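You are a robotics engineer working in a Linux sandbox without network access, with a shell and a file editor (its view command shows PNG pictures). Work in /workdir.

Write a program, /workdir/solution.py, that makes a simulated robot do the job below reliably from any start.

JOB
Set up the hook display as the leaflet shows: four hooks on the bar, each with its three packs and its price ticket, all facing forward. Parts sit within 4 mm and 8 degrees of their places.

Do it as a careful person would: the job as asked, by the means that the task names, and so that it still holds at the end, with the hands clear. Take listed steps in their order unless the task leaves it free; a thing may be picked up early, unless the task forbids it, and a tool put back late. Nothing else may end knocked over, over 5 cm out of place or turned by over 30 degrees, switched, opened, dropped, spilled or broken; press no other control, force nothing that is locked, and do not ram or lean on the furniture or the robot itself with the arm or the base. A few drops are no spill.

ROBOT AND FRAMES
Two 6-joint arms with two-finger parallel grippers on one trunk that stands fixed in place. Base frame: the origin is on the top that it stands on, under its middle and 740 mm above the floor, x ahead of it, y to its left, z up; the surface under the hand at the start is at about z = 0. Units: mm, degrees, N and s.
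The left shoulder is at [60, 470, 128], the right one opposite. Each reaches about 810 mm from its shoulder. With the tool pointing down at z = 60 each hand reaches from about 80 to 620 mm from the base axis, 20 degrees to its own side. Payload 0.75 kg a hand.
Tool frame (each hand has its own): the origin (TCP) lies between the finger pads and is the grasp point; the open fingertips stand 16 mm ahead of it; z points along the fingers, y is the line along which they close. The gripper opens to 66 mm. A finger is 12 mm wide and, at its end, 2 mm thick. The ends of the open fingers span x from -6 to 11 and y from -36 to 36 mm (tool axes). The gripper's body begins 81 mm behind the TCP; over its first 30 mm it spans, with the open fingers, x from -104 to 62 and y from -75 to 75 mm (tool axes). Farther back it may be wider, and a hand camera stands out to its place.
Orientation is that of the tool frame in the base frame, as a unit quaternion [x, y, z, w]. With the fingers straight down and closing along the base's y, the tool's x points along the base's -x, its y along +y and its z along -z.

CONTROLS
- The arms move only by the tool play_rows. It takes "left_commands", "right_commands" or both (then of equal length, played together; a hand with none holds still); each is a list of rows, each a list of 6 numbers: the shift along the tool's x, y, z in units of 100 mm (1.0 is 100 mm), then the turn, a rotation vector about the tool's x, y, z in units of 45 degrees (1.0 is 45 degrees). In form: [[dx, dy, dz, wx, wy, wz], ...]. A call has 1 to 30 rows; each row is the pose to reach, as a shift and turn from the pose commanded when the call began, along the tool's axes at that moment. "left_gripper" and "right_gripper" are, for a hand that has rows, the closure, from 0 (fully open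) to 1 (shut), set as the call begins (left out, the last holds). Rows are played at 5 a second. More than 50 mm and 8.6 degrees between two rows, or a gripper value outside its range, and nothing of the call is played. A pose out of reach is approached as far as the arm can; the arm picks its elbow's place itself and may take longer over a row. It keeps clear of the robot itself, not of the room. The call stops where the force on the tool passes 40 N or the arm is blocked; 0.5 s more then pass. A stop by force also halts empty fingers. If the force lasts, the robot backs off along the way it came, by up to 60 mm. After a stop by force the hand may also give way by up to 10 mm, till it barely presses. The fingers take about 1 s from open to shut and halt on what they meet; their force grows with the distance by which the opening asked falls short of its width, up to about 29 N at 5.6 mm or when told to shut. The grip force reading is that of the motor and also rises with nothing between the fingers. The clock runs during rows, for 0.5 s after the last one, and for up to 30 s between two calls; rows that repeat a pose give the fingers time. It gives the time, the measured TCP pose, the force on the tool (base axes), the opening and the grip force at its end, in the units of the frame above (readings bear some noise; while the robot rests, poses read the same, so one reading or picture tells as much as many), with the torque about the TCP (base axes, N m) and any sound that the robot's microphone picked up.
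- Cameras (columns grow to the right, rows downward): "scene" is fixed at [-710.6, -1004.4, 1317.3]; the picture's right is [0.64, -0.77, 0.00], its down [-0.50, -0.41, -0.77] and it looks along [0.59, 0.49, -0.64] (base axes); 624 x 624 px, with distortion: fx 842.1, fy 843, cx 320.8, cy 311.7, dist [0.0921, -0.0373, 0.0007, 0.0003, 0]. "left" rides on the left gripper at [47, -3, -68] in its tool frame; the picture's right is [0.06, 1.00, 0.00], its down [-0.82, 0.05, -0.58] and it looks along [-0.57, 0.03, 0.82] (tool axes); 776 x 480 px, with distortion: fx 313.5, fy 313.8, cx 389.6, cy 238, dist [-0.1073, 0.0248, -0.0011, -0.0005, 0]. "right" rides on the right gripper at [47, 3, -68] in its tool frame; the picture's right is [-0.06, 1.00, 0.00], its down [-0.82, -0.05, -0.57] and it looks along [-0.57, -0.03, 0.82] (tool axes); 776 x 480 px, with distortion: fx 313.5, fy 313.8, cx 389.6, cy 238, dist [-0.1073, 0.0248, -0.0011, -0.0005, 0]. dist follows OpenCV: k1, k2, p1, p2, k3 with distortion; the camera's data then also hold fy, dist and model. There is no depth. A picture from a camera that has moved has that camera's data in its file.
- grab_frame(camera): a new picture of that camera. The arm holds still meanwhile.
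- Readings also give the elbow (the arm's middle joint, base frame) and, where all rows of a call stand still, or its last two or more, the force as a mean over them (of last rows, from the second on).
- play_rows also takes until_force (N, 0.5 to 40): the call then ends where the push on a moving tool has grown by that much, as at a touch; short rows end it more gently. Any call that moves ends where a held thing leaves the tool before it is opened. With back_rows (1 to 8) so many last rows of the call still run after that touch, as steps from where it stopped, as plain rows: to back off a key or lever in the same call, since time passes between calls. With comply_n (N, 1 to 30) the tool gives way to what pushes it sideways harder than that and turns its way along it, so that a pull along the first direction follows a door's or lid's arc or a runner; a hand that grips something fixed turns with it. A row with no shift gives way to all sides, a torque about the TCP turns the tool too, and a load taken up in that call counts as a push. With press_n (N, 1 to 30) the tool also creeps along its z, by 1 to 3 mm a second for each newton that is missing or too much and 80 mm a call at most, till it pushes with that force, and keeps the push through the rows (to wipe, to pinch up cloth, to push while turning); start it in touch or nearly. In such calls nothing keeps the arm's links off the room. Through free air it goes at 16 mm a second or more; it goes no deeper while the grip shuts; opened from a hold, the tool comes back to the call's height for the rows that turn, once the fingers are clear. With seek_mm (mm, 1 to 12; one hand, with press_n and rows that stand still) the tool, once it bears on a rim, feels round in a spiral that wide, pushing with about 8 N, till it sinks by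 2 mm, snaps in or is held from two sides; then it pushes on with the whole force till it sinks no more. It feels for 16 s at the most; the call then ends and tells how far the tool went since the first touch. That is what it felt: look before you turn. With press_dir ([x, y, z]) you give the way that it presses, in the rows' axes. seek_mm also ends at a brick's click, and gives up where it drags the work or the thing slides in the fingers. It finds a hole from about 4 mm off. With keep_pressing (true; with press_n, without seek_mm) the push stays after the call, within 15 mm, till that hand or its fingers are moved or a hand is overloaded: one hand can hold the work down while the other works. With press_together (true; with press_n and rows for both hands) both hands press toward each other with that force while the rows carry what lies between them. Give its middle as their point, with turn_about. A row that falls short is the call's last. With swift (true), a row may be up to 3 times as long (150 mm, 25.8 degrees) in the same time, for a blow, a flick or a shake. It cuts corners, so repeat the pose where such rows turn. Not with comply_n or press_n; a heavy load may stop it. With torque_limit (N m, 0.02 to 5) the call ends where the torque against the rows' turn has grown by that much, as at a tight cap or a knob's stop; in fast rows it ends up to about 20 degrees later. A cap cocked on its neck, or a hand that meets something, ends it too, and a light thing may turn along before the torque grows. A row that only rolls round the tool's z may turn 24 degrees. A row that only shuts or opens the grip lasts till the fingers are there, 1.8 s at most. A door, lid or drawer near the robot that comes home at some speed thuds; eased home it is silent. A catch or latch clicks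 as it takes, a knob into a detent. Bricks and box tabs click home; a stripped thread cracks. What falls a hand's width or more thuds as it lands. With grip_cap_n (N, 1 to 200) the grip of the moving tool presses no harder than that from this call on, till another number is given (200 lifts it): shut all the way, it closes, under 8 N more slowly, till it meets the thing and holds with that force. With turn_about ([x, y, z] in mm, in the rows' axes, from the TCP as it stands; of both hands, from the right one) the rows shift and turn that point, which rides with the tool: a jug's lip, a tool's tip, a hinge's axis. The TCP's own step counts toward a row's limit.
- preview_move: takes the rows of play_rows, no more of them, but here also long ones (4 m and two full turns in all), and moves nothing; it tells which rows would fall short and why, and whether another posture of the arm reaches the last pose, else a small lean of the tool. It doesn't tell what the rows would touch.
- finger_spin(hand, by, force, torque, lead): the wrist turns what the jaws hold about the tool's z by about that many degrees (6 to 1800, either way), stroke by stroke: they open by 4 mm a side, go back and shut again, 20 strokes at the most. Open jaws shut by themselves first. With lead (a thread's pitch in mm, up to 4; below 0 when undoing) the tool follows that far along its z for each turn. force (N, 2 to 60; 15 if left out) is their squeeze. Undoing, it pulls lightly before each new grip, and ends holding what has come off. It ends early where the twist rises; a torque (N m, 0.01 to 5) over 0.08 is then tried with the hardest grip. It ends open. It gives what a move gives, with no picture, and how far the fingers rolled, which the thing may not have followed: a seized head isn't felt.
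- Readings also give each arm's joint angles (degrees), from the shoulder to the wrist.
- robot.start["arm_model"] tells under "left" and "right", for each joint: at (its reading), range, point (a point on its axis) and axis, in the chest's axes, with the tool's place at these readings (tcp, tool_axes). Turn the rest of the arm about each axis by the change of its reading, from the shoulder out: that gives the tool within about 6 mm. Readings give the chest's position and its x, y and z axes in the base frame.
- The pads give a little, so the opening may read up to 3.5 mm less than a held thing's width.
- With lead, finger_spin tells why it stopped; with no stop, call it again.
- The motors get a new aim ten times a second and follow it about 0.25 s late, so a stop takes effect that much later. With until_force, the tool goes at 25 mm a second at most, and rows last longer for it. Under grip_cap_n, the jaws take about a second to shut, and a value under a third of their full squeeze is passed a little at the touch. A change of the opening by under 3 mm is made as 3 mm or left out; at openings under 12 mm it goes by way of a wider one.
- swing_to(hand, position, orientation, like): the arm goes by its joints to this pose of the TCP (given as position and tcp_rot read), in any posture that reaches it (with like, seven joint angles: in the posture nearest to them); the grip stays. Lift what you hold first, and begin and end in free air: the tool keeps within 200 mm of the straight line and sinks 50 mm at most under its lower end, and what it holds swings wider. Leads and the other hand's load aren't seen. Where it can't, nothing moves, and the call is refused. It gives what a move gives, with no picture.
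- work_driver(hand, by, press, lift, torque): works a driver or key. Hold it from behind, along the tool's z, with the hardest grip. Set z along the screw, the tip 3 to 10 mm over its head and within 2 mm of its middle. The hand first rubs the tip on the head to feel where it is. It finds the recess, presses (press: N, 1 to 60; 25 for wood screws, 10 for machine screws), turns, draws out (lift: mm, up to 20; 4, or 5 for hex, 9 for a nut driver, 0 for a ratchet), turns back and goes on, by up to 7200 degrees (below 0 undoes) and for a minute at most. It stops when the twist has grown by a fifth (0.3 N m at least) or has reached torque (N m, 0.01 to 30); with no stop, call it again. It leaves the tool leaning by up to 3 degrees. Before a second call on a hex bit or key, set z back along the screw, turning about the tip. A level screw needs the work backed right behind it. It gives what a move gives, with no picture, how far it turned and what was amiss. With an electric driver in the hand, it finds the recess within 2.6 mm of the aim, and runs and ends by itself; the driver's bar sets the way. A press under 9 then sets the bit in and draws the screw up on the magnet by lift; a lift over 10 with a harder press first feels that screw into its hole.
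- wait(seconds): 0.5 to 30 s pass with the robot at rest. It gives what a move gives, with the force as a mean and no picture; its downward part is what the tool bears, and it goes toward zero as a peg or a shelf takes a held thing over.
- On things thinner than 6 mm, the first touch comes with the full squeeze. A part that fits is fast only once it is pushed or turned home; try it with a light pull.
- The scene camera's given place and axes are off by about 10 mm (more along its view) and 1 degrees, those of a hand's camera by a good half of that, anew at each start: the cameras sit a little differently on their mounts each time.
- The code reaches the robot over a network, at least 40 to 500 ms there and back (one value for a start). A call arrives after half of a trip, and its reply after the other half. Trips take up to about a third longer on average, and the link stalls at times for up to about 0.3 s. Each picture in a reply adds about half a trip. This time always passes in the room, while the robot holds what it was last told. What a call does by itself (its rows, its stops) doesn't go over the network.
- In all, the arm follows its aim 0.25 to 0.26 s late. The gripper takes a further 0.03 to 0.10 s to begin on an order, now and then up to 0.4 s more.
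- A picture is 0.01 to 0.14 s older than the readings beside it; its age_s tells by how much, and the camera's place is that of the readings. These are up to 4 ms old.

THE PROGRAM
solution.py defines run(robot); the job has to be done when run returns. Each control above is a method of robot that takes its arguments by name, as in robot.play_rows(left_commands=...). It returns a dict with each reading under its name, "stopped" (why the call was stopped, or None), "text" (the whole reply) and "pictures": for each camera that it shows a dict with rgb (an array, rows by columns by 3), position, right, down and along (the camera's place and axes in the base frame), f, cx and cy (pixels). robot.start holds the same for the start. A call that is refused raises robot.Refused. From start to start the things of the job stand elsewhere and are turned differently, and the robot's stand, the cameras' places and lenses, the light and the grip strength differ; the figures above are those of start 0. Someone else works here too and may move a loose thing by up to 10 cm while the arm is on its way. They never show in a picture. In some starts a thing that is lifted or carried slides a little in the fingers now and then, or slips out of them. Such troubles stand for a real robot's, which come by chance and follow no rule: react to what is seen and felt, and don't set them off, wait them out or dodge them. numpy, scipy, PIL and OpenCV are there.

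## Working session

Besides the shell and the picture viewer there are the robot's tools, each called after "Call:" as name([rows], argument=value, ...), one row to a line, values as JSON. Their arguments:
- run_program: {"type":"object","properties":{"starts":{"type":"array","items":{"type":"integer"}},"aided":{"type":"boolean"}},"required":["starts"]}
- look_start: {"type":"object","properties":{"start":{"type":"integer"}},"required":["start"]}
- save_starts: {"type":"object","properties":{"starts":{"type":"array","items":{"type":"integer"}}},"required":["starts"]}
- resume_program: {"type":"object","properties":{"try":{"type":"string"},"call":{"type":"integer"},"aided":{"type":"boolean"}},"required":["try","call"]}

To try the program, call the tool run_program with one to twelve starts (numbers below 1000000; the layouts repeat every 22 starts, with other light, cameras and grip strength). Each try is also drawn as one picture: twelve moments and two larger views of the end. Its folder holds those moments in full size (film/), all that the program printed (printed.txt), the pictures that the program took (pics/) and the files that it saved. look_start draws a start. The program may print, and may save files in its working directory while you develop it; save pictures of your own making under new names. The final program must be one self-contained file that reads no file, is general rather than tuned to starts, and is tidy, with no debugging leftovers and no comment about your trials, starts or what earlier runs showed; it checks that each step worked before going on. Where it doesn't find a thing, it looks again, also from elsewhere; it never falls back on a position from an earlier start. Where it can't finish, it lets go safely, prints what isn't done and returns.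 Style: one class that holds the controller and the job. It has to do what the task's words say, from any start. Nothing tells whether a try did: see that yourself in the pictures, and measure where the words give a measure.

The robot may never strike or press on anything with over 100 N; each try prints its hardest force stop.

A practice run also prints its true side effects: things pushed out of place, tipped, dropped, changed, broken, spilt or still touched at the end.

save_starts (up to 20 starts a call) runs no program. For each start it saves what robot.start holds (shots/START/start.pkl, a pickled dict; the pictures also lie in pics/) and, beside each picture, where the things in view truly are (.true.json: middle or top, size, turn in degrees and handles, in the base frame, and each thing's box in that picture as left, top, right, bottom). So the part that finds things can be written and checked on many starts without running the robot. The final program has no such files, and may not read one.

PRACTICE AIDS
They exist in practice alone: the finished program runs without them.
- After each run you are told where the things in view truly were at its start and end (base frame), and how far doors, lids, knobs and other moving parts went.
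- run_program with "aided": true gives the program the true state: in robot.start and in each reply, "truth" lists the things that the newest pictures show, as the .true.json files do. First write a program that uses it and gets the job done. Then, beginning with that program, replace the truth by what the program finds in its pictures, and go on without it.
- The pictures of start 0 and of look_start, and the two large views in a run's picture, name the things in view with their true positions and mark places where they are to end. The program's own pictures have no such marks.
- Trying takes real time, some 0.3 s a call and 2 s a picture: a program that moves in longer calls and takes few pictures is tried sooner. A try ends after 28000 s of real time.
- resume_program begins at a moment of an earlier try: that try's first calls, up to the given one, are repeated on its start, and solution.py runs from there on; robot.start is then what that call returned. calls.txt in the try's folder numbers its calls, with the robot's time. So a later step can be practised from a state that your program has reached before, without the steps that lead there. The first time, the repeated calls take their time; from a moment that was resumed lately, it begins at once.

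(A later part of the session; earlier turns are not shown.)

```bash
cd /workdir && sed -n 1,480p src/f_job.py
```

```text
# ------------------------------------------------------------------------------------------ job

class Setback(Exception):
    """A step did not work out; the job goes on from what is seen then."""


class Job:
    """The controller of both arms, and the job that it does with them."""

    def __init__(self, robot):
        self.robot = robot
        self.dice = np.random.default_rng(0)
        self.arms = [Arm(name, robot.start) for name in ('left', 'right')]
        self.bench = None
        self.knocks = 0  # moves that were stopped by force
        self.drags = 0  # tries to drag a ticket along the table

    def other(self, arm):
        return self.arms[arm is self.arms[0]]

    # ---------------------------------------------------------------------------------- motion

    def play(self, arm, poses, **options):
        """Commands some poses, one a row."""
        for k in range(0, len(poses), 20):
            batch = poses[k:k + 20]
            rows = [[*p[:3, 3] / 100, *turn_of(p) / 45] for p in inverse(arm.aim) @ batch]
            try:
                reply = self.robot.play_rows(**{arm.name + '_commands': rows}, **options)
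            except self.robot.Refused as refusal:
                raise Setback(f'a move of the {arm.name} arm was refused') from refusal
            arm.aim, stop = batch[-1], reply['stopped']
            self.note(reply)
            if stop or 'out of reach' in reply['text']:
                for each in self.arms if stop else [arm]:
                    each.lose_aim()
                self.knocks += bool(stop) and 'left the tool' not in stop
                self.check_load(arm)
                raise Setback(f'the {arm.name} arm {"was stopped" if stop else "fell short"}')
        self.check_load(arm)

    def note(self, reply):
        for arm in self.arms:
            arm.note(reply)
            if arm.load:
                arm.load.pose = arm.tool @ inverse(arm.grip.tool)

    def check_load(self, arm):
        """Notices when the load has slipped out of the fingers, or nearly so."""
        part = arm.load
        if part and arm.width < arm.grip.least:
            self.note(self.robot.wait(seconds=1.5))
            if arm.width > 0.6:
                arm.grip = arm.grip.slid(arm.width)
                self.look(arm)
                raise Setback(f'a {part.kind} slid in the {arm.name} hand')
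            arm.load = None
            self.bench.forget(part)
            self.set_fingers(arm, arm.grip.opening)
            raise Setback(f'a {part.kind} slipped out of the {arm.name} hand')

    def follow(self, arm, path, touching=False):
        """Leads the joints through some angles, making up for their sag and friction."""
        ways, turned, poses = np.zeros(6), arm.angles, [arm.aim]
        for joints in path:
            ways = np.where(abs(joints - turned) > 0.08, np.sign(joints - turned), ways)
            turned = np.where((joints - turned) * ways > 0, joints, turned)
            last, goal = poses[-1], arm.command(joints, ways)
            step = difference(goal, last)
            count = int(max(np.linalg.norm(step[:3]) / 48, np.linalg.norm(step[3:]) / 8.4)) + 1
            poses += [between(last, goal, (k + 1) / count) for k in range(count)]
        self.play(arm, poses[1:])
        if np.linalg.norm(difference(arm.frames(path[-1])[5], arm.read)) > 25:
            arm.lose_aim()
            raise Setback(f'the {arm.name} arm is not where it was sent')
        if not touching:
            arm.learn_lag(ways)

    @staticmethod
    def eased(rows):
        """Shares of a move that takes so many rows at full speed, begun and ended gently."""
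        steps = np.r_[0.4, np.ones(int(rows)), 0.4]
        return np.cumsum(steps) / steps.sum()

    def swing(self, arm, waypoints):
        """Goes from one set of joint angles to the next; at half the pace once it has knocked into something."""
        path, a, pace = [], arm.angles, np.array([42, 7.8]) / (2 if self.knocks else 1)
        for b in waypoints:
            tools = [arm.frames(a + (b - a) * share)[5] for share in np.linspace(0, 1, 6)]
            steps = np.array([difference(p, q) for p, q in zip(tools, tools[1:])]).reshape(-1, 2, 3)
            path += [a + (b - a) * share for share in self.eased(5 * (np.linalg.norm(steps, axis=2) / pace).max())]
            a = b
        self.follow(arm, path)

    def go(self, arm, goal):
        """Goes to some joint angles by a clear route."""
        room = Room(self.bench.obstacles() + self.other(arm).bodies())
        waypoints = None if goal is None else route(arm, arm.angles, goal, room, self.dice)
        if waypoints is None:
            raise Setback(f'the {arm.name} arm finds no clear route')
        arm.away = True
        self.swing(arm, waypoints)
        arm.away = goal is not arm.parked

    def travel(self, arm, goal):
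        """The same, with the other arm out of the way unless that holds something."""
        other = self.other(arm)
        if other.away and not other.load:
            self.go(other, other.parked)
        self.go(arm, goal)

    def glide(self, arm, tools, pace=14, touching=False):
        """Moves the tool along straight lines, by so many mm a row."""
        path, a = [], arm.read
        for b in map(arm.reading_for, tools):
            rows = np.linalg.norm(difference(b, a) * [1, 1, 1, 3, 3, 3]) / pace
            path += [arm.joints(between(a, b, share)) for share in self.eased(rows)]
            a = b
        self.follow(arm, path, touching)

    def settle(self, arm, tool, within, point=(0, 0, 0)):
        """Brings a point of the tool to within some mm of its place, along each base axis. Every joint
        that is moved stops a little off its aim, so only those that matter are. Returns the miss."""
        weights = np.r_[np.ones(3) / within, np.ones(3) * 0.5]
        for attempt in range(12):
            miss = difference(tool, arm.tool, point)
            last = 11 if np.linalg.norm(miss) < 5 else 3
            if np.linalg.norm(miss * weights) < 0.9 + attempt / 10 or attempt == last:
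                break
            levers = leverage(arm.read[:3, :3] @ point) @ arm.levers(arm.angles)[0] * weights[:, None]
            choices = []
            for used in list(itertools.product((0, 1), repeat=6))[1:]:
                step = np.linalg.solve((levers * used).T @ (levers * used) + np.eye(6) * 0.02,
                                       (levers * used).T @ (miss * weights))
                choices.append((np.sum((levers @ step - miss * weights) ** 2) + np.sum((0.12 * levers * used) ** 2)
                                + 9 * np.sum((abs(step) < 0.09) * used), step))
            self.follow(arm, [arm.angles + min(choices, key=lambda choice: choice[0])[1]])
        return difference(tool, arm.tool, point)[:3]

    def set_fingers(self, arm, width, squeeze=200):
        self.play(arm, [arm.aim], grip_cap_n=squeeze, **{arm.name + '_gripper': 1 - width / 66})

    # --------------------------------------------------------------------------------- looking

    def photograph(self, arm):
        view = View(self.robot.grab_frame(camera=arm.name)['pictures'][arm.name], arm.gains)
        arm.read, arm.view = view.pose @ inverse(arm.stated_mount), view
        view.riders = arm.riders()
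        return view

    def look(self, arm):
        """Takes a picture and learns what it can from it."""
        view = self.photograph(arm)
        if arm.load:
            self.bench.find_in_hand(view, arm)
            view.riders.append((arm.load.shape, inverse(arm.grip.tool @ arm.mount)))
        view.pose = arm.tool @ arm.mount
        self.bench.study(view, arm)
        if arm.load:
            arm.load.pose = arm.tool @ inverse(arm.grip.tool)
        return view

    def find_camera(self, arm):
        """Measures the camera's place on the hand from how it sees the fingers. Returns whether that worked."""
        view, tips = self.photograph(arm), [Body(*finger) for finger in fingers(arm.width)]
        view.riders = []
        for attempt in range(30):
            view.pose = shifted(arm.stated_mount, self.dice.normal(size=3) * min(3 * attempt, 9))
            view.loosen([8, 8, 8, 0.4, 0.4, 0.4], arm.stated_mount)
            if [hunt(view, view, tips) for _ in range(2)][-1] > 0.95:
                arm.mount = view.pose
                return True
        return False

    def get_ready(self):
        """Measures each camera's place with the fingers held before the wall, then finds the stand."""
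        for arm in self.arms:
            self.swing(arm, [arm.parked])
            for tilt in (65, 75, 55):
                self.swing(arm, [arm.joints(pose((390, arm.side * 330, 340), pointing(0, tilt)))])
                if self.find_camera(arm):
                    break
            self.swing(arm, [arm.parked])
        for k, arm in itertools.product(range(3), self.arms):
            self.swing(arm, [arm.joints(arm.overviews[k])])
            view = self.photograph(arm)
            view.pose = arm.tool @ arm.mount
            origin = Bench.find_stand(view, arm.tool[:3, 3])
            if origin is not None:
                self.bench, arm.away = Bench(origin, self.arms, self.dice), True
                self.bench.study(view, arm)
                return True
            self.swing(arm, [arm.parked])
        return False

    def take_bearings(self, arm):
        """Learns afresh how an arm's readings err, from a picture of the whole stand."""
        arm.forget_errors()
        for tool in arm.overviews:
            joints = arm.reach(shifted(tool, self.bench.origin * Y))
            if joints is not None:
                self.travel(arm, joints)
                if self.look(arm).located:
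                    break
        arm.misses = 0

    def outlooks(self, arm, points, heading=180, tilts=(-25, 30), ranges=(230, 420)):
        """Some poses of the tool, within reach, in which its camera is aimed at these points."""
        tools = []
        for target in self.dice.choice(points, 600):
            axes = pointing(self.dice.uniform(-heading, heading), self.dice.uniform(*tilts))
            ray = axes @ unit(np.array([self.dice.uniform(-0.7, -0.1), self.dice.uniform(-0.3, 0.3), 1]))
            tool = pose(target - ray * self.dice.uniform(*ranges) - axes @ arm.mount[:3, 3], axes)
            if HEADROOM + 25 < tool[2, 3] < 400 and len(tools) < 50 and arm.slack(arm.joints(tool)) > 4:
                tools.append(tool)
        return tools

    def vantage(self, choices, points, then=None):
        """Of some tool poses for each arm, the arm and the joint angles that give the best view of
        some points, for the least travel to there and on to where the arm is to go then."""
        holders = [body for arm in self.arms if arm.load for body in arm.bodies()]
        bodies, options = self.bench.things() + holders, []
        for arm, tools in choices.items():
            view = copy.copy(arm.view)
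            view.riders = arm.riders()
            for tool in tools:
                view.pose, joints = tool @ arm.mount, arm.joints(tool)
                effort = travel_length(arm.angles, joints) + 700 * self.other(arm).away
                if then is not None:
                    effort += 3 * travel_length(joints, then)
                options.append((self.bench.coverage(view, points, bodies).mean() / (1500 + effort), arm, tool))
        room, holder = Room(self.bench.obstacles()), Room(holders)
        for gain, arm, tool in sorted(options, key=lambda option: -option[0]):
            joints = arm.reach(tool)
            if gain > 0 and joints is not None:
                placed = arm.laden(joints)
                if height(placed) == HEADROOM and room.clear(placed, 18) and holder.clear(placed, 60):
                    return arm, joints
        return None, None

    def survey(self):
        """Looks about till every part is found and has been seen well, or looking brings no more."""
        bench = self.bench
        for count in range(36):
            for arm in self.arms:
                if arm.misses > 1:
                    self.take_bearings(arm)
            unsure, missing = [part for part in bench.parts if part.unsure], bench.missing()
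            points = [bench.cells] + [part.surroundings() for part in unsure]
            if count % 3 == 2 and any(kind.name == 'ticket' for kind in missing):
                points += [apply(at, Z * 35) for at in bench.sockets()] * 6
            weights, points = bench.unseen * bool(missing), np.vstack(points)
            if not unsure and weights.sum() < 2:
                break
            weights = np.r_[weights, [4] * (len(points) - len(weights))]
            points = self.dice.choice(points, 300, p=weights / weights.sum())
            unread = next((part for part in unsure if part.trusted), None)
            choices = {arm: [tool for tool in self.outlooks(arm, points)
                             if not unread or unread.shows_face(tool @ arm.mount)] for arm in self.arms}
            arm, joints = self.vantage(choices, points)
            if arm is None:
                break
            self.travel(arm, joints)
            view = self.look(arm)
            for part in unsure:
                telling = not part.trusted or part.shows_face(view.pose)
                part.looks += bench.coverage(view, part.middle[None], [])[0] * telling + 0.15
            bench.unseen *= 0.95

    # -------------------------------------------------------------------------------- planning

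    def source(self, part, bodies=None):
        bodies = self.bench.obstacles(part) if bodies is None else bodies
        for arm in self.arms:
            if arm.load is part:
                return Station(part.shape, [part.pose], bodies + arm.bodies()[1:])
        return Station(part.shape, way_up(part, bodies), bodies + self.bench.beyond(part), allowance=part.allowance)

    def target(self, slot, part):
        return Station(part.shape, slot.way(), self.bench.obstacles(part), slot, slot.failures)

    def pickups(self, part, bodies=None):
        """The ways to get hold of a part, as the beginnings of moves."""
        for arm in self.arms:
            if arm.load is part:
                return [Move(0, arm, part, arm.grip, ())]
        source = self.source(part, bodies)
        return [Move(grip.cost + 0.6 * self.other(arm).away + part.failures + part.misgiving(grip), arm, part, grip,
                     (source,)) for arm in self.arms for grip in part.kind.grips + part.grips if source.way]

    def awkwardness(self, part, bodies):
        """What it costs to get hold of a part among some bodies."""
        move = cheapest(self.pickups(part, bodies), 5)
        return move.cost - part.failures if move else np.inf

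    def examine(self, part):
        """Searches for further grips if the usual ones leave little room at a part. If none leaves
        enough, less has to do."""
        lasting = self.bench.lasting(part)
        for bodies, bearable in ((lasting, 3.5), (self.bench.obstacles(part), 9)):
            source = self.source(part, bodies)
            if source.way and part.searches < 6 and self.awkwardness(part, bodies) > bearable + 3 * bool(part.grips):
                part.searches += 1
                for arm in self.arms:
                    part.grips += source.improvise(arm, part.kind.holds, self.dice)
                if self.awkwardness(part, lasting) == np.inf:
                    part.allowance = min(1.5 * part.searches, 6)
                    self.examine(part)
                return

    def delivery(self, parts, slots, bearable=np.inf):
        """The best move that takes one of the parts straight to one of the slots, unless it is too awkward."""
        moves = []
        for part in parts:
            pickups = [move for move in self.pickups(part) if move.grip.cost < FIRM]
            for target in (self.target(slot, part) for slot in slots if slot.kind is part.kind):
                moves += [move._replace(cost=move.cost + target.cost, stations=(target,) + move.stations)
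                          for move in pickups]
        move = cheapest(moves)
        return move if move and move.cost < bearable + 2 * move.part.moves else None

    def spots(self, part, rest, avoid):
        """Free places on the table where a part could rest in a given way. They are clear of the
        display, unless the part is due and so will not stay."""
        bench = self.bench
        passing = avoid is None and any(slot.kind is part.kind for slot in self.due())
        bodies = bench.obstacles(part) + [bench.display] * (not passing)
        room, spots = Room(bodies), []
        cells = bench.cells[(bench.cells[:, 0] > 70) & (bench.cells[:, 0] < bench.origin[0] - 60)
                            & (abs(bench.cells[:, 1]) < 600)]
        if avoid is not None:
            cells = cells[np.linalg.norm((cells - avoid)[:, :2], axis=1) > 190]
        odds = 1 + 4 * (abs(cells[:, 1]) < 150)
        for space in (48, 32, 20):
            for cell in self.dice.choice(cells, 900, p=odds / odds.sum()):
                at = pose(rotation=turn(Z * self.dice.uniform(-180, 180) * self.dice.choice([0.2, 1]))) @ rest
                at = shifted(at, (cell - apply(at, part.shape.middle)) * [1, 1, 0])
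                if len(spots) < 120 and room.clear([(part.shape, shifted(at, Z * 50))], space) and \
                        all(body is None for _, body in room.gaps([(part.shape, at)], 0.65 * space)):
                    hindering = gap(part.shape, at, DISPLAY, bench.display.pose, 48) < 48
                    if passing or not hindering:
                        spots.append(Station(part.shape, [shifted(at, Z * 40), at], bodies, None,
                                             (48 - space) / 14 + hindering))
            if len(spots) > 80:
                break
        return spots

    def goals(self, part, most):
        """Some arms and grips, as moves, with which a part could be fitted once its turn has come."""
        bench, goals = self.bench, []
        slots = [slot for slot in bench.slots if slot.kind is part.kind and not slot.filled]
        for slot, arm in itertools.product(slots if part.kind is HOOKS else slots[:1], self.arms):
            target = Station(part.shape, slot.way(), bench.lasting(part))
            moves = [Move(grip.cost, arm, part, grip, (target,)) for grip in part.kind.firm]
            goals += itertools.islice(feasible(moves), most)
        return goals

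    def relays(self, part, avoid=None):
        """Yields moves that put a part down elsewhere, the best first, each with whether the part
        could be taken to a slot from there."""
        goals, pickups = self.goals(part, 6), self.pickups(part)
        for rest in (*part.kind.rests[:4], grounded(part.shape, part.pose[:3, :3])):
            suited = [move for move in pickups if lowest([(HAND, rest @ move.grip.tool)]) > 8]
            by_arm = [feasible([move for move in suited if move.arm is arm]) for arm in self.arms]
            spots, tried = None, set()
            while len(tried) < 16 and (firsts := [move for moves in by_arm for move in itertools.islice(moves, 10)]):
                spots, moves = self.spots(part, rest, avoid) if spots is None else spots, []
                for spot in spots:
                    onward = min((goal.cost + spot.strain(goal.arm, goal.grip) for goal in goals), default=np.inf)
                    far = np.linalg.norm((spot.way[-1] - part.pose)[:2, 3]) / 700
                    aside = np.linalg.norm((spot.way[-1][:3, 3] - self.bench.middle)[:2]) / 150
                    moves += [move._replace(cost=move.cost + spot.cost + far + min(onward, 8 + aside), stations=(spot,))
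                              for move in firsts if spot not in tried]
                for move in feasible(moves, 400, tried):
                    tried.add(move.stations[0])
                    yield move, any(feasible([goal._replace(stations=move.stations) for goal in goals]))
            if tried:
                return

    def relay(self, part, avoid=None, makeshift=True):
        """The best of those moves from which the part can go on; else, as a makeshift, the best."""
        first = None
        for move, leads_on in self.relays(part, avoid):
            if leads_on:
                return move
            first = first or move
        return first if makeshift else None

    def clear_away(self, part):
        """A move that takes a part on toward its slot, or else just away from the display."""
        return self.relay(part, makeshift=False) or self.relay(part, self.bench.origin)

    def meeting(self, giving, taking):
        """A move that begins as one does and leads to a place in the air where another can take over."""
        def rate(at):
            place = Station(shape, [at], [])
            return sum(place.strain(move.arm, move.grip) + (at[2] @ move.grip.tool[:, 2] + 1) ** 2
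                       for move in (giving, taking))

        shape, bodies = giving.part.shape, self.bench.obstacles(giving.part)
        poses = [pose(self.bench.middle + self.dice.uniform((-50, -60, 190), (20, 60, 280)), axes)
                 for axes in Rotation.random(1500, rng=self.dice).as_matrix()]
        for at in sorted(poses, key=rate)[:12]:
            cost = rate(at)
            for one, other in itertools.permutations((giving, taking)):
                links = [Body(*link) for link in other.arm.links(at @ other.grip.tool, other.grip.width)]
                cost += Station(shape, [at], bodies + links).access(one.arm, one.grip)[0]
            if cost < 2.5:
                return giving._replace(cost=giving.cost + cost, stations=(Station(shape, [at], bodies, taking=taking),))
        return None

    def handover(self, part):
        """A move that passes a part to the other hand, which can then fit it, or else pass it back."""
        def returns():
            for arm, grip in itertools.product(self.arms, part.kind.firm):
                goal = next((goal for goal in goals if goal.arm is not arm and grip.suits(goal.grip)), None)
                if goal:
                    yield Move(grip.cost + goal.cost, arm, part, grip, ())

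        pickups, goals = self.pickups(part), sorted(self.goals(part, 60), key=lambda move: move.cost)
        givings = [move for arm in self.arms
                   for move in itertools.islice(feasible([move for move in pickups if move.arm is arm]), 60)]
        for takings in (goals, returns()) if givings else ():
            pairs = [(giving, taking) for taking in takings for giving in givings if giving.arm is not taking.arm]
            pairs.sort(key=lambda pair: pair[0].cost + 1.5 * pair[1].cost)
            for pair in itertools.islice((pair for pair in pairs[:6000] if pair[0].grip.suits(pair[1].grip)), 20):
                if move := self.meeting(*pair):
                    return move
        return None

    def clear_middle(self, part):
        """A move that makes room for a part where both hands can reach it."""
        def distance(other):
            return np.linalg.norm((other.middle - self.bench.middle)[:2])

        others = [p for p in self.bench.loose()
                  if p is not part and p.slot is None and p.moves < 4 and distance(p) < 150]
        if any(feasible(self.pickups(part))):
            return next(filter(None, (self.relay(p, self.bench.middle) for p in sorted(others, key=distance))), None)
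        return None

    def unblock(self, part, margin=np.inf):
        """A move that clears away a neighbour which keeps the hand from a part, or from those grips on it
        that come within a margin of the best."""
        def choices(*gone):
            moves = feasible(self.pickups(part, self.bench.obstacles(part, *gone)))
            return sum(move.cost < best + margin for move in itertools.islice(moves, 6))

        best = self.awkwardness(part, self.bench.lasting(part)) + part.failures
        others = [p for p in self.bench.loose() if p is not part and p.kind.name != 'ticket' and p.moves < 4]
        neighbours = sorted(others, key=lambda p: np.linalg.norm(p.middle - part.middle))[:4]
        now = choices()
        if choices(*neighbours) > now:
            for count in (1, 2, 3, 4):
                for gone in itertools.combinations(neighbours, count):
                    if choices(*gone) > now:
                        move = next(filter(None, (self.relay(p, part.middle) for p in gone)), None)
                        if move:
                            return move
        return None

    def ways_out(self, part):
        """The best ways, with their costs, along which a flat ticket could be dragged to where a hand has more room."""
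        def freedom(at):
            tools = [pose(at[:3, 3] + Z * 18, pointing(*lean))
                     for lean in itertools.product(range(0, 360, 30), (0, 25))]
            return np.mean([any(arm.slack(arm.joints(tool)) > 4 and room.clear(arm.links(tool, 46), 4)
                                for arm in self.arms) for tool in tools])

        room, ways = Room(self.bench.obstacles(part) + [self.bench.display]), []
        for far, heading in itertools.product((60, 110, 160, 210), range(0, 360, 30)):
            end = shifted(part.pose, turn(Z * heading) @ X * far)
            met = (body for at in stepped([part.pose, end], 8)[2:] for _, body in room.gaps([(part.shape, at)], 1))
            if self.bench.on_table(end[:3, 3] - X * 60) and not any(met) and (share := freedom(end)) > 0.15:
                ways.append((8 * (1 - share) + far / 200, [shifted(end, Z * 12), end, part.pose]))
        return sorted(ways, key=lambda entry: entry[0])[:8]

    def dig_out(self, part):
```

```bash
cd /workdir && sed -n 480,950p src/f_job.py
```

```text
    def dig_out(self, part):
        """A move that takes off a pack which hangs in the way to a part, or that drags a flat ticket
        out of a tight place."""
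        @functools.cache
        def stations(*gone):
            return [Station(part.shape, way, bench.obstacles(part, *gone), cost=cost + 2 * len(gone))
                    for cost, way in ways]

        bench, moves = self.bench, []
        hung = [slot.part for slot in bench.slots[::-1] if slot.filled and slot.kind.name == 'pack']
        source, packs = self.source(part, bench.obstacles(part, *hung)), Room(hung)
        if part.flat and self.drags < 6:
            ways, grips, margin = self.ways_out(part), touches(part), 4
        elif not part.flat and source.way and any(np.linalg.norm(pack.middle - part.middle) < 200 for pack in hung):
            for arm in self.arms * (not part.stuck):
                part.grips += source.improvise(arm, part.kind.holds, self.dice)
            ways, grips, margin = [(0, source.way)], part.kind.grips + part.grips, 25
        else:
            return None
        for arm, grip in itertools.product(self.arms, grips):
            tool = part.pose @ grip.tool
            if arm.slack(arm.joints(tool)) > 2 and source.rooms[0].clear(links := arm.links(tool, grip.opening), 2):
                met = [pack for _, pack in packs.gaps(links, margin) if pack]
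                gone = [pack for pack in hung
                        if any(p.kind is pack.kind and p.middle[0] >= pack.middle[0] for p in met)]
                moves += [Move(grip.cost + part.misgiving(grip) + station.cost, arm, part, grip, (station,))
                          for station in stations(*gone) if all(pack.moves < 5 for pack in gone)]
        move = cheapest(moves, 30)
        part.stuck = move is not None
        for pack in hung if move else ():
            if pack not in move.stations[0].bodies:
                return self.relay(pack, part.middle - X * 160)
        return move if part.flat else None

    def is_stuck(self, part):
        """Whether a part has to be dug out. A flat ticket has to if the fingers cannot get it, or if
        packs are about to cover it."""
        if part.stuck or len(part.snags) > 2:
            return True
        beneath = gap(part.shape, shifted(part.pose, Z * 100), DISPLAY, self.bench.display.pose, 10) < 10
        return part.flat and (beneath and self.due()[0].kind.name == 'pack' or not any(feasible(self.pickups(part))))

    def in_the_way(self, part):
        """Whether a loose part would hinder the display, or be hard to reach once that is full."""
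        bench = self.bench
        if part.kind.name == 'ticket' and not part.stuck or part.failures > 5:
            return False
        distance = gap(part.shape, part.pose, DISPLAY, bench.display.pose, 150)
        if distance < 42 or part.stuck:
            return True
        if not part.reachable and (distance < 150 or part.middle[0] > bench.origin[0]):
            bodies = bench.fixed + bench.bounds + [bench.display]
            part.reachable = not part.grips and self.awkwardness(part, bodies) < 3.5
            return not part.reachable and not any(slot.filled for slot in bench.steps[1])
        return False

    def due(self):
        """The empty slots of the leaflet's first unfinished step."""
        for step in self.bench.steps:
            slots = [slot for slot in step if slot.failures < 6 and self.bench.is_open(slot)]
            if slots:
                return slots
        return []

    def next_move(self, slots):
        """What hinders is cleared away first; then the parts that are due go to their slots."""
        held = [arm.load for arm in self.arms if arm.load]
        loose = [part for part in self.bench.loose() if part.moves < 7 and not held]
        hindering = sorted(filter(self.in_the_way, loose), key=lambda part: (part.failures, -part.middle[2]))
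        wanted = sorted((part for part in held or loose if any(slot.kind is part.kind for slot in slots)),
                        key=lambda part: part.failures + part.moves)
        deliver = functools.partial(self.delivery, slots=slots)
        deliver_well = functools.partial(deliver, bearable=4.5)
        pass_on = functools.partial(self.relay, makeshift=False)
        direct = ((deliver_well, [wanted]), (pass_on, [part for part in wanted if part.kind.name != 'ticket']),
                  (self.handover, [part for part in wanted if len(part.snags) < 4 or not held]), (deliver, [wanted]))
        for planner, parts in (*direct, (self.relay, held)) if held else (
                (self.dig_out, filter(self.is_stuck, loose)),
                (self.examine, hindering), (deliver_well, [hindering] * (len(hindering) == 1)),
                (functools.partial(self.unblock, margin=1), [part for part in hindering if part.grips]),
                (self.clear_away, hindering), (self.unblock, hindering), *direct,
                (self.examine, wanted), (self.unblock, wanted),
                (self.relay, [part for part in wanted if not part.moves or part.pose[2, 2] < 0.9]),
                (self.clear_middle, wanted), (self.relay, wanted), (self.dig_out, wanted)):
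            move = next(filter(None, map(planner, parts)), None)
            if move:
                return move
        return None

    # -------------------------------------------------------------------------------- handling

    def approach(self, arm, part, grip, tool):
        """The grip, the part's way up and the hand's way in, for the part as it was last seen. A grip
        that was searched for is refined from how the tool is turned. A part that has no room to turn
        square in the fingers leaves the way the hand came."""
        if part not in self.bench.parts:
            raise Setback(f'a {part.kind} is not where it was')
        source = self.source(part)
        if source.way is None:
            raise Setback(f'a {part.kind} is caught')
        if grip.hold:
            grip = grip.hold.grip(grip.shares, (inverse(part.pose) @ tool)[:3, :3])
            for step in (1, 1, 2, 1):
                if source.rate(arm, grip) + 0.1 * grip.skew < 8:
                    grip = source.polish(arm, grip, step, self.dice)[1]
        outside = source.way_in(arm, grip)
        if outside is None:
            raise Setback(f'the hand no longer fits at a {part.kind}')
        squared = source.way[0] @ grip.tool @ inverse(grip.other)
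        if grip.skew > 10 and not source.rooms[0].clear([(part.shape, squared)], 0):
            return grip, way_up(part, source.bodies, (outside - part.pose @ grip.tool)[:3, 3]) or source.way, outside
        return grip, source.way, outside

    def take(self, arm, part, grip):
        """Looks at a part from afar and from near, grips it and lifts it."""
        grip, way, outside = self.approach(arm, part, grip, part.pose @ grip.tool)
        near, giver, slot = arm.reach(outside), self.other(arm), part.slot
        tools = [shifted(outside, Z * up - outside[:3, 2] * back) for back in (20, 50, 80, 110, 140) for up in (0, 40)]
        tools += [arm.frames(near - [0, back, 0, 0, 0, 0])[5] for back in (10, 16)]
        tools += self.outlooks(arm, part.surroundings(), tilts=(-25, 60 if giver.load else 30))
        if abs(arm.width - 66) > 3:
            self.set_fingers(arm, 66)
        _, joints = self.vantage({arm: tools}, part.surroundings(), near)
        if joints is not None:
            self.travel(arm, joints)
            self.look(arm)
        for _ in range(3):
            grip, way, outside = self.approach(arm, part, grip, outside)
            if abs(arm.width - grip.opening) > 3:
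                self.set_fingers(arm, grip.opening)
            self.travel(arm, arm.reach(outside))
            before, part.nearest = part.pose, np.inf
            view = self.look(arm)
            grip, way, outside = self.approach(arm, part, grip, outside)
            if part.seen == view.number and np.linalg.norm(difference(part.pose, before)) < 7:
                break
        else:
            if not giver.load:
                self.bench.forget(part)
            raise Setback(f'a {part.kind} does not show clearly')
        self.grasp(arm, part, grip, outside)
        if giver.load:
            self.let_go(giver, Station(part.shape, way, self.bench.obstacles() + arm.bodies()[1:]))
        else:
            self.lift(arm, way, slot)
        self.look(arm)

    def lift(self, arm, way, slot):
        """Draws the load free along its way up. One that does not come along is left where it was."""
        part, tools = arm.load, [shifted(arm.tool, (at - way[-1])[:3, 3]) for at in way[::-1]]
        try:
            self.glide(arm, tools[1:])
            if np.linalg.norm(difference(tools[-1], arm.tool)) > 15:
                raise Setback(f'a {part.kind} is held fast')
        except Setback:
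            if arm.load:
                self.glide(arm, tools[:1], touching=True)
                self.let_go(arm, Station(part.shape, way[-1:], self.bench.obstacles(), slot))
                part.moves += 1
            raise

    def grasp(self, arm, part, grip, outside):
        """Goes in from a pose outside and closes the fingers on a part. Fingertips that are to be
        near the table are set down on it."""
        tool = part.pose @ grip.tool
        above = shifted(tool, Z * max(3 - lowest(hand(tool, grip.opening)), 0))
        self.glide(arm, [outside, above] if np.linalg.norm(difference(outside, arm.tool)) > 4 else [above])
        if np.linalg.norm(self.settle(arm, above, 1.6)) < 5:
            if above[2, 3] > tool[2, 3]:
                self.glide(arm, [between(above, tool, 1.8)], 3, True)
            self.set_fingers(arm, 0, part.kind.squeeze(grip))
        if not grip.least < arm.width < grip.width + 2.5:
            self.set_fingers(arm, grip.opening)
            self.glide(arm, [outside])
            part.question()
            self.look(arm)
            raise Setback(f'the fingers missed a {part.kind}')
        arm.load, arm.grip = part, grip.closed(inverse(arm.tool) @ tool, arm.width)
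        if part.slot:
            part.slot.part, part.slot = None, None

    def let_go(self, arm, station):
        """Opens the fingers and draws the hand back."""
        part, grip = arm.load, copy.copy(arm.grip)
        outside, tool = station.way_in(arm, grip), station.way[-1] @ grip.tool
        arm.load = None
        part.leave(station.slot)
        self.set_fingers(arm, grip.opening, part.kind.squeeze(grip))
        self.glide(arm, [shifted(arm.tool, -28 * tool[:3, 2] if outside is None else (outside - tool)[:3, 3])])

    def drag(self, arm, part, grip, way):
        """Sets the shut fingertips on a flat ticket and draws it along the table. It is then looked for anew."""
        outside, end, above = (at @ grip.tool for at in way)
        self.drags += 1
        self.set_fingers(arm, 0)
        self.travel(arm, arm.reach(outside))
        self.look(arm)
        self.glide(arm, [above])
        self.settle(arm, above, 2)
        self.glide(arm, [shifted(tool, Z * -10) for tool in (above, end)], 7, True)
        self.glide(arm, [outside])
        if part in self.bench.parts:
            part.pose = way[1]
            self.bench.forget(part)

    def keep_watch(self, arm):
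        """Brings the other hand to where its camera faces this one's load."""
        watcher, part = self.other(arm), arm.load
        self.set_fingers(watcher, 66)
        points = apply(part.pose, part.kind.skin[part.kind.normals[:, 0] < -0.9][::6] * 1.3 - X * 2)
        tools = [tool for _ in range(5) for tool in self.outlooks(watcher, points, 50, (20, 80), (190, 340))
                 if part.shows_face(tool @ watcher.mount, 0.6)]
        joints = self.vantage({watcher: tools}, points)[1]
        if joints is not None:
            self.go(watcher, joints)

    def find_load(self, arm):
        """Whether the pictures show just how the load is held. For a ticket, that takes the other hand's camera."""
        part, watcher, view = arm.load, self.other(arm), self.look(arm)
        for attempt in range(4 if part.kind.name == 'ticket' else 0):
            if attempt or not watcher.away:
                self.keep_watch(arm)
            view = self.look(watcher)
            if part.seen == view.number:
                break
        return part.seen == view.number

    def reassess(self, arm, station):
        """Looks at the load and at where it is to go. Returns that station as it is then known."""
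        part, slot = arm.load, station.slot
        if slot is None:
            self.look(arm)
        elif not self.find_load(arm):
            arm.grip = arm.grip.slid(arm.width)
            raise Setback(f'the {part.kind} does not show in the hand')
        elif part.kind is HOOKS and not arm.view.located:
            self.take_bearings(arm)
            raise Setback('the bar is not where it was expected')
        station = Station(part.shape, slot.way() if slot else station.way, self.bench.obstacles(), slot)
        free = self.bench.is_open(slot) if slot else station.rooms[0].clear([(part.shape, station.way[0])], 10)
        if not free or station.way_in(arm, arm.grip) is None:
            raise Setback(f'the {part.kind} cannot be put down as it is held')
        return station

    def put(self, arm, station):
        """Brings the load to a slot, a spot or the other hand, lets go of it there and looks at it."""
        part, slot, taking = arm.load, station.slot, station.taking
        self.travel(arm, arm.reach(station.way[0] @ arm.grip.tool))
        for _ in range(4):
            station = self.reassess(arm, station)
            miss = np.linalg.norm(difference(station.way[0], part.pose, part.shape.middle))
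            if miss < 6:
                break
            if miss < 15:
                self.carry(arm, station.way[:1])
            else:
                self.travel(arm, arm.reach(station.way[0] @ arm.grip.tool))
        if taking:
            self.take(taking.arm, part, taking.grip)
            return
        if slot:
            self.mount(arm, slot)
        else:
            self.set_down(arm, station.way[-1])
        self.let_go(arm, station)
        self.look(arm)

    def carry(self, arm, way, within=None):
        """Moves the load through some poses of its own. Returns by how much it misses the last."""
        if np.linalg.norm(difference(way[0], arm.load.pose)[3:]) > 25:
            raise Setback(f'the {arm.load.kind} has turned in the hand')
        self.glide(arm, [at @ arm.grip.tool for at in way], 10)
        return self.align(arm, way[-1], within)

    def align(self, arm, at, within=None):
        """By how much the load misses a pose, after it was brought to within some mm of it."""
        tool, point = at @ arm.grip.tool, apply(inverse(arm.grip.tool), arm.load.kind.point)
        return difference(tool, arm.tool, point)[:3] if within is None else self.settle(arm, tool, within, point)

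    def lower(self, arm, at, rise):
        """Moves the load slowly to some mm above a pose. Returns how much higher it stays."""
        self.glide(arm, [at @ pose(Z * rise) @ arm.grip.tool], 3, True)
        return -self.align(arm, at @ pose(Z * rise))[2]

    def set_down(self, arm, at):
        """Sets the load on the table."""
        self.carry(arm, [shifted(at, Z * 6)], 2.5)
        self.lower(arm, shifted(at, Z * -1.5), 0)
        arm.load.pose = pose(arm.load.pose[:3, 3] * [1, 1, 0] + at[:3, 3] * Z, at[:3, :3])

    def shed(self, arm):
        """Gets rid of the load: on a free spot if one can be reached from the parking place, else
        near that, wherever it can be brought down lowest."""
        def sunk(tool):
            while (joints := arm.reach(shifted(tool, Z * -3))) is not None and room.clear(arm.laden(joints), 2):
                tool = shifted(tool, Z * -3)
            return tool

        self.go(arm, arm.parked)
        part, room = arm.load, Room(self.bench.obstacles())
        part.failures += 1
        if part.failures < 6 and (move := self.relay(part)):
            self.put(arm, move.stations[0])
            return
        above = min((shifted(arm.tool, (x, y, 0)) for x in (0, 50, 100) for y in (0, 60, -60, 120, -120)),
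                    key=lambda tool: sunk(tool)[2, 3])
        arm.away = True
        self.glide(arm, [above, sunk(above)])
        self.let_go(arm, Station(part.shape, [part.pose], self.bench.obstacles()))

    def mount(self, arm, slot):
        """Fits the load into a slot, or else backs out along the way it came."""
        part, slot.visited = arm.load, True
        try:
            {'hook': self.seat, 'pack': self.thread, 'ticket': self.insert}[part.kind.name](arm, slot)
        except Setback:
            if arm.load:
                way = slot.way()
                far = np.linalg.norm(np.array(way + [part.pose])[:, :3, 3] - way[-1][:3, 3], axis=1)
                back = way[max(np.sum(far > far[-1]) - 1, 0)::-1]
                self.carry(arm, [pose(at[:3, 3], part.pose[:3, :3]) for at in back], 3)
            raise

    def seat(self, arm, slot):
        """Lowers a hook into its notch on the bar."""
        way = slot.way()
        for _ in range(4):
            self.carry(arm, way[1:2], 2)
            self.look(arm)
            self.align(arm, way[1], (1, 0.8, 3))
            if self.lower(arm, way[2], 8) < 4:
                self.fine_tune(arm, slot)
                self.look(arm)
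                if arm.load.pose[2, 3] < way[2][2, 3] + 2.5:
                    return
        raise Setback('a hook does not go onto the bar')

    def thread(self, arm, slot):
        """Slides a pack along the prong to its place."""
        way = slot.way()
        self.align(arm, way[0], (4, 1.5, 1.5))
        for stage in (way[1:3], way[3:4]):
            if np.linalg.norm(self.carry(arm, stage)) > 6:
                raise Setback('a pack does not go onto the prong')
        self.look(arm)
        self.fine_tune(arm, slot)

    def fine_tune(self, arm, slot):
        """Brings a hook to the very middle of its notch, or a pack to its very place along the prong."""
        end = slot.way()[-1]
        if slot.kind is HOOKS:
            self.carry(arm, [shifted(end, Z * 3)], (3, 0.5, 3))
            self.lower(arm, end, -1.5)
        else:
            self.carry(arm, [end], (0.5, 1.8, 1.5))

    def insert(self, arm, slot):
        """Sticks a ticket into its hook. It taps about till the stem sinks in, while the other hand watches."""
        target = self.target(slot, arm.load)
        for tap in range(24):
            self.carry(arm, slot.way()[1:2])
            if tap % 3 == 0:
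                self.reassess(arm, target)
            end = slot.way()[-1] @ pose(self.dice.normal(size=3) * (1, 1.3, 0) * min(tap / 12, 0.9))
            if np.linalg.norm(self.carry(arm, [end @ pose(Z * 16)], (0.8, 0.8, 2))) > 5:
                break
            if all(self.lower(arm, end, rise) < stuck for rise, stuck in ((9, 2), (5, 3), (-1, 6))):
                if self.find_load(arm) and np.linalg.norm(self.align(arm, slot.way()[-1])) < 5:
                    return
        raise Setback('a ticket does not go into its hook')

    def correct(self, slot):
        """Takes hold of a part that sits too far off its place, and sets it right. Packs on the
        same prong give way to the fingers. A ticket is drawn out, to be stuck in anew."""
        part = slot.part
        slot.adjustments += 1
        if part.kind.name == 'ticket':
            if move := cheapest(self.pickups(part)):
                self.take(move.arm, part, move.grip)
            return
        mates = [other for other in self.bench.parts if other.placed and other.kind is part.kind and slot.hook]
        station = Station(part.shape, [part.pose], self.bench.obstacles(part, *mates), slot)
        move = cheapest([Move(grip.cost + travel_length(arm.angles, arm.joints(part.pose @ grip.tool)) / 100,
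                              arm, part, grip, (station,)) for arm in self.arms for grip in part.kind.firm])
        if move:
            arm, outside = move.arm, station.way_in(move.arm, move.grip)
            self.set_fingers(arm, move.grip.opening)
            self.travel(arm, arm.reach(outside))
            part.nearest = np.inf
            self.look(arm)
            if slot.filled and slot.astray(self.bench.covered(slot)):
                self.grasp(arm, part, move.grip, outside)
                try:
                    self.carry(arm, [shifted(part.pose, Z * 3)])
                    self.look(arm)
                    self.fine_tune(arm, slot)
                finally:
                    if arm.load:
                        self.let_go(arm, station)
                self.look(arm)

    # ------------------------------------------------------------------------------------ work

    def advance(self):
        """Makes one move toward the finished display. False once there is none left to make."""
        bench, holder = self.bench, next((arm for arm in self.arms if arm.load), None)
        if not holder:
            self.survey()
            for slot in bench.astray():
                self.correct(slot)
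                return True
        slots = self.due()
        if not slots:
            return False
        move = self.next_move(slots)
        if move is None:
            if holder:
                self.shed(holder)
            else:
                bench.start_over(slots)
            return True
        station = move.stations[0]
        try:
            if move.grip.width == 0:
                self.drag(move.arm, move.part, move.grip, station.way)
                return True
            if not move.arm.load:
                self.take(move.arm, move.part, move.grip)
            if station.way_in(move.arm, copy.copy(move.arm.grip)) is not None:
                self.put(move.arm, station)
        except Setback:
            (station.slot if move.arm.load and station.slot else move.part).failures += 1
            move.part.snags.append(move.grip)
            raise
        return True

    def work(self):
        for _ in range(120):
            try:
                if self.knocks > 3 or not self.advance():
                    break
            except Setback as setback:
                print(f'Setback: {setback}.')

    def finish(self):
        """Puts down what is still held, gets the hands clear and tells how things stand."""
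        for arm in sorted(self.arms, key=lambda arm: not arm.load) * 7:
            try:
                if arm.load:
                    self.shed(arm)
                if arm.away:
                    self.go(arm, arm.parked)
            except Setback as setback:
                print(f'Setback: {setback}.')
        undone = [slot.name for slot in self.bench.slots if not slot.done]
        print('Not done: ' + ', '.join(undone) + '.' if undone else 'The display is set up.')

    def run(self):
        if not self.get_ready():
            print('Not done: the stand is nowhere to be seen.')
            return
        self.work()
        self.bench.doubt_all()
        self.work()
        self.finish()


def run(robot):
    Job(robot).run()
```

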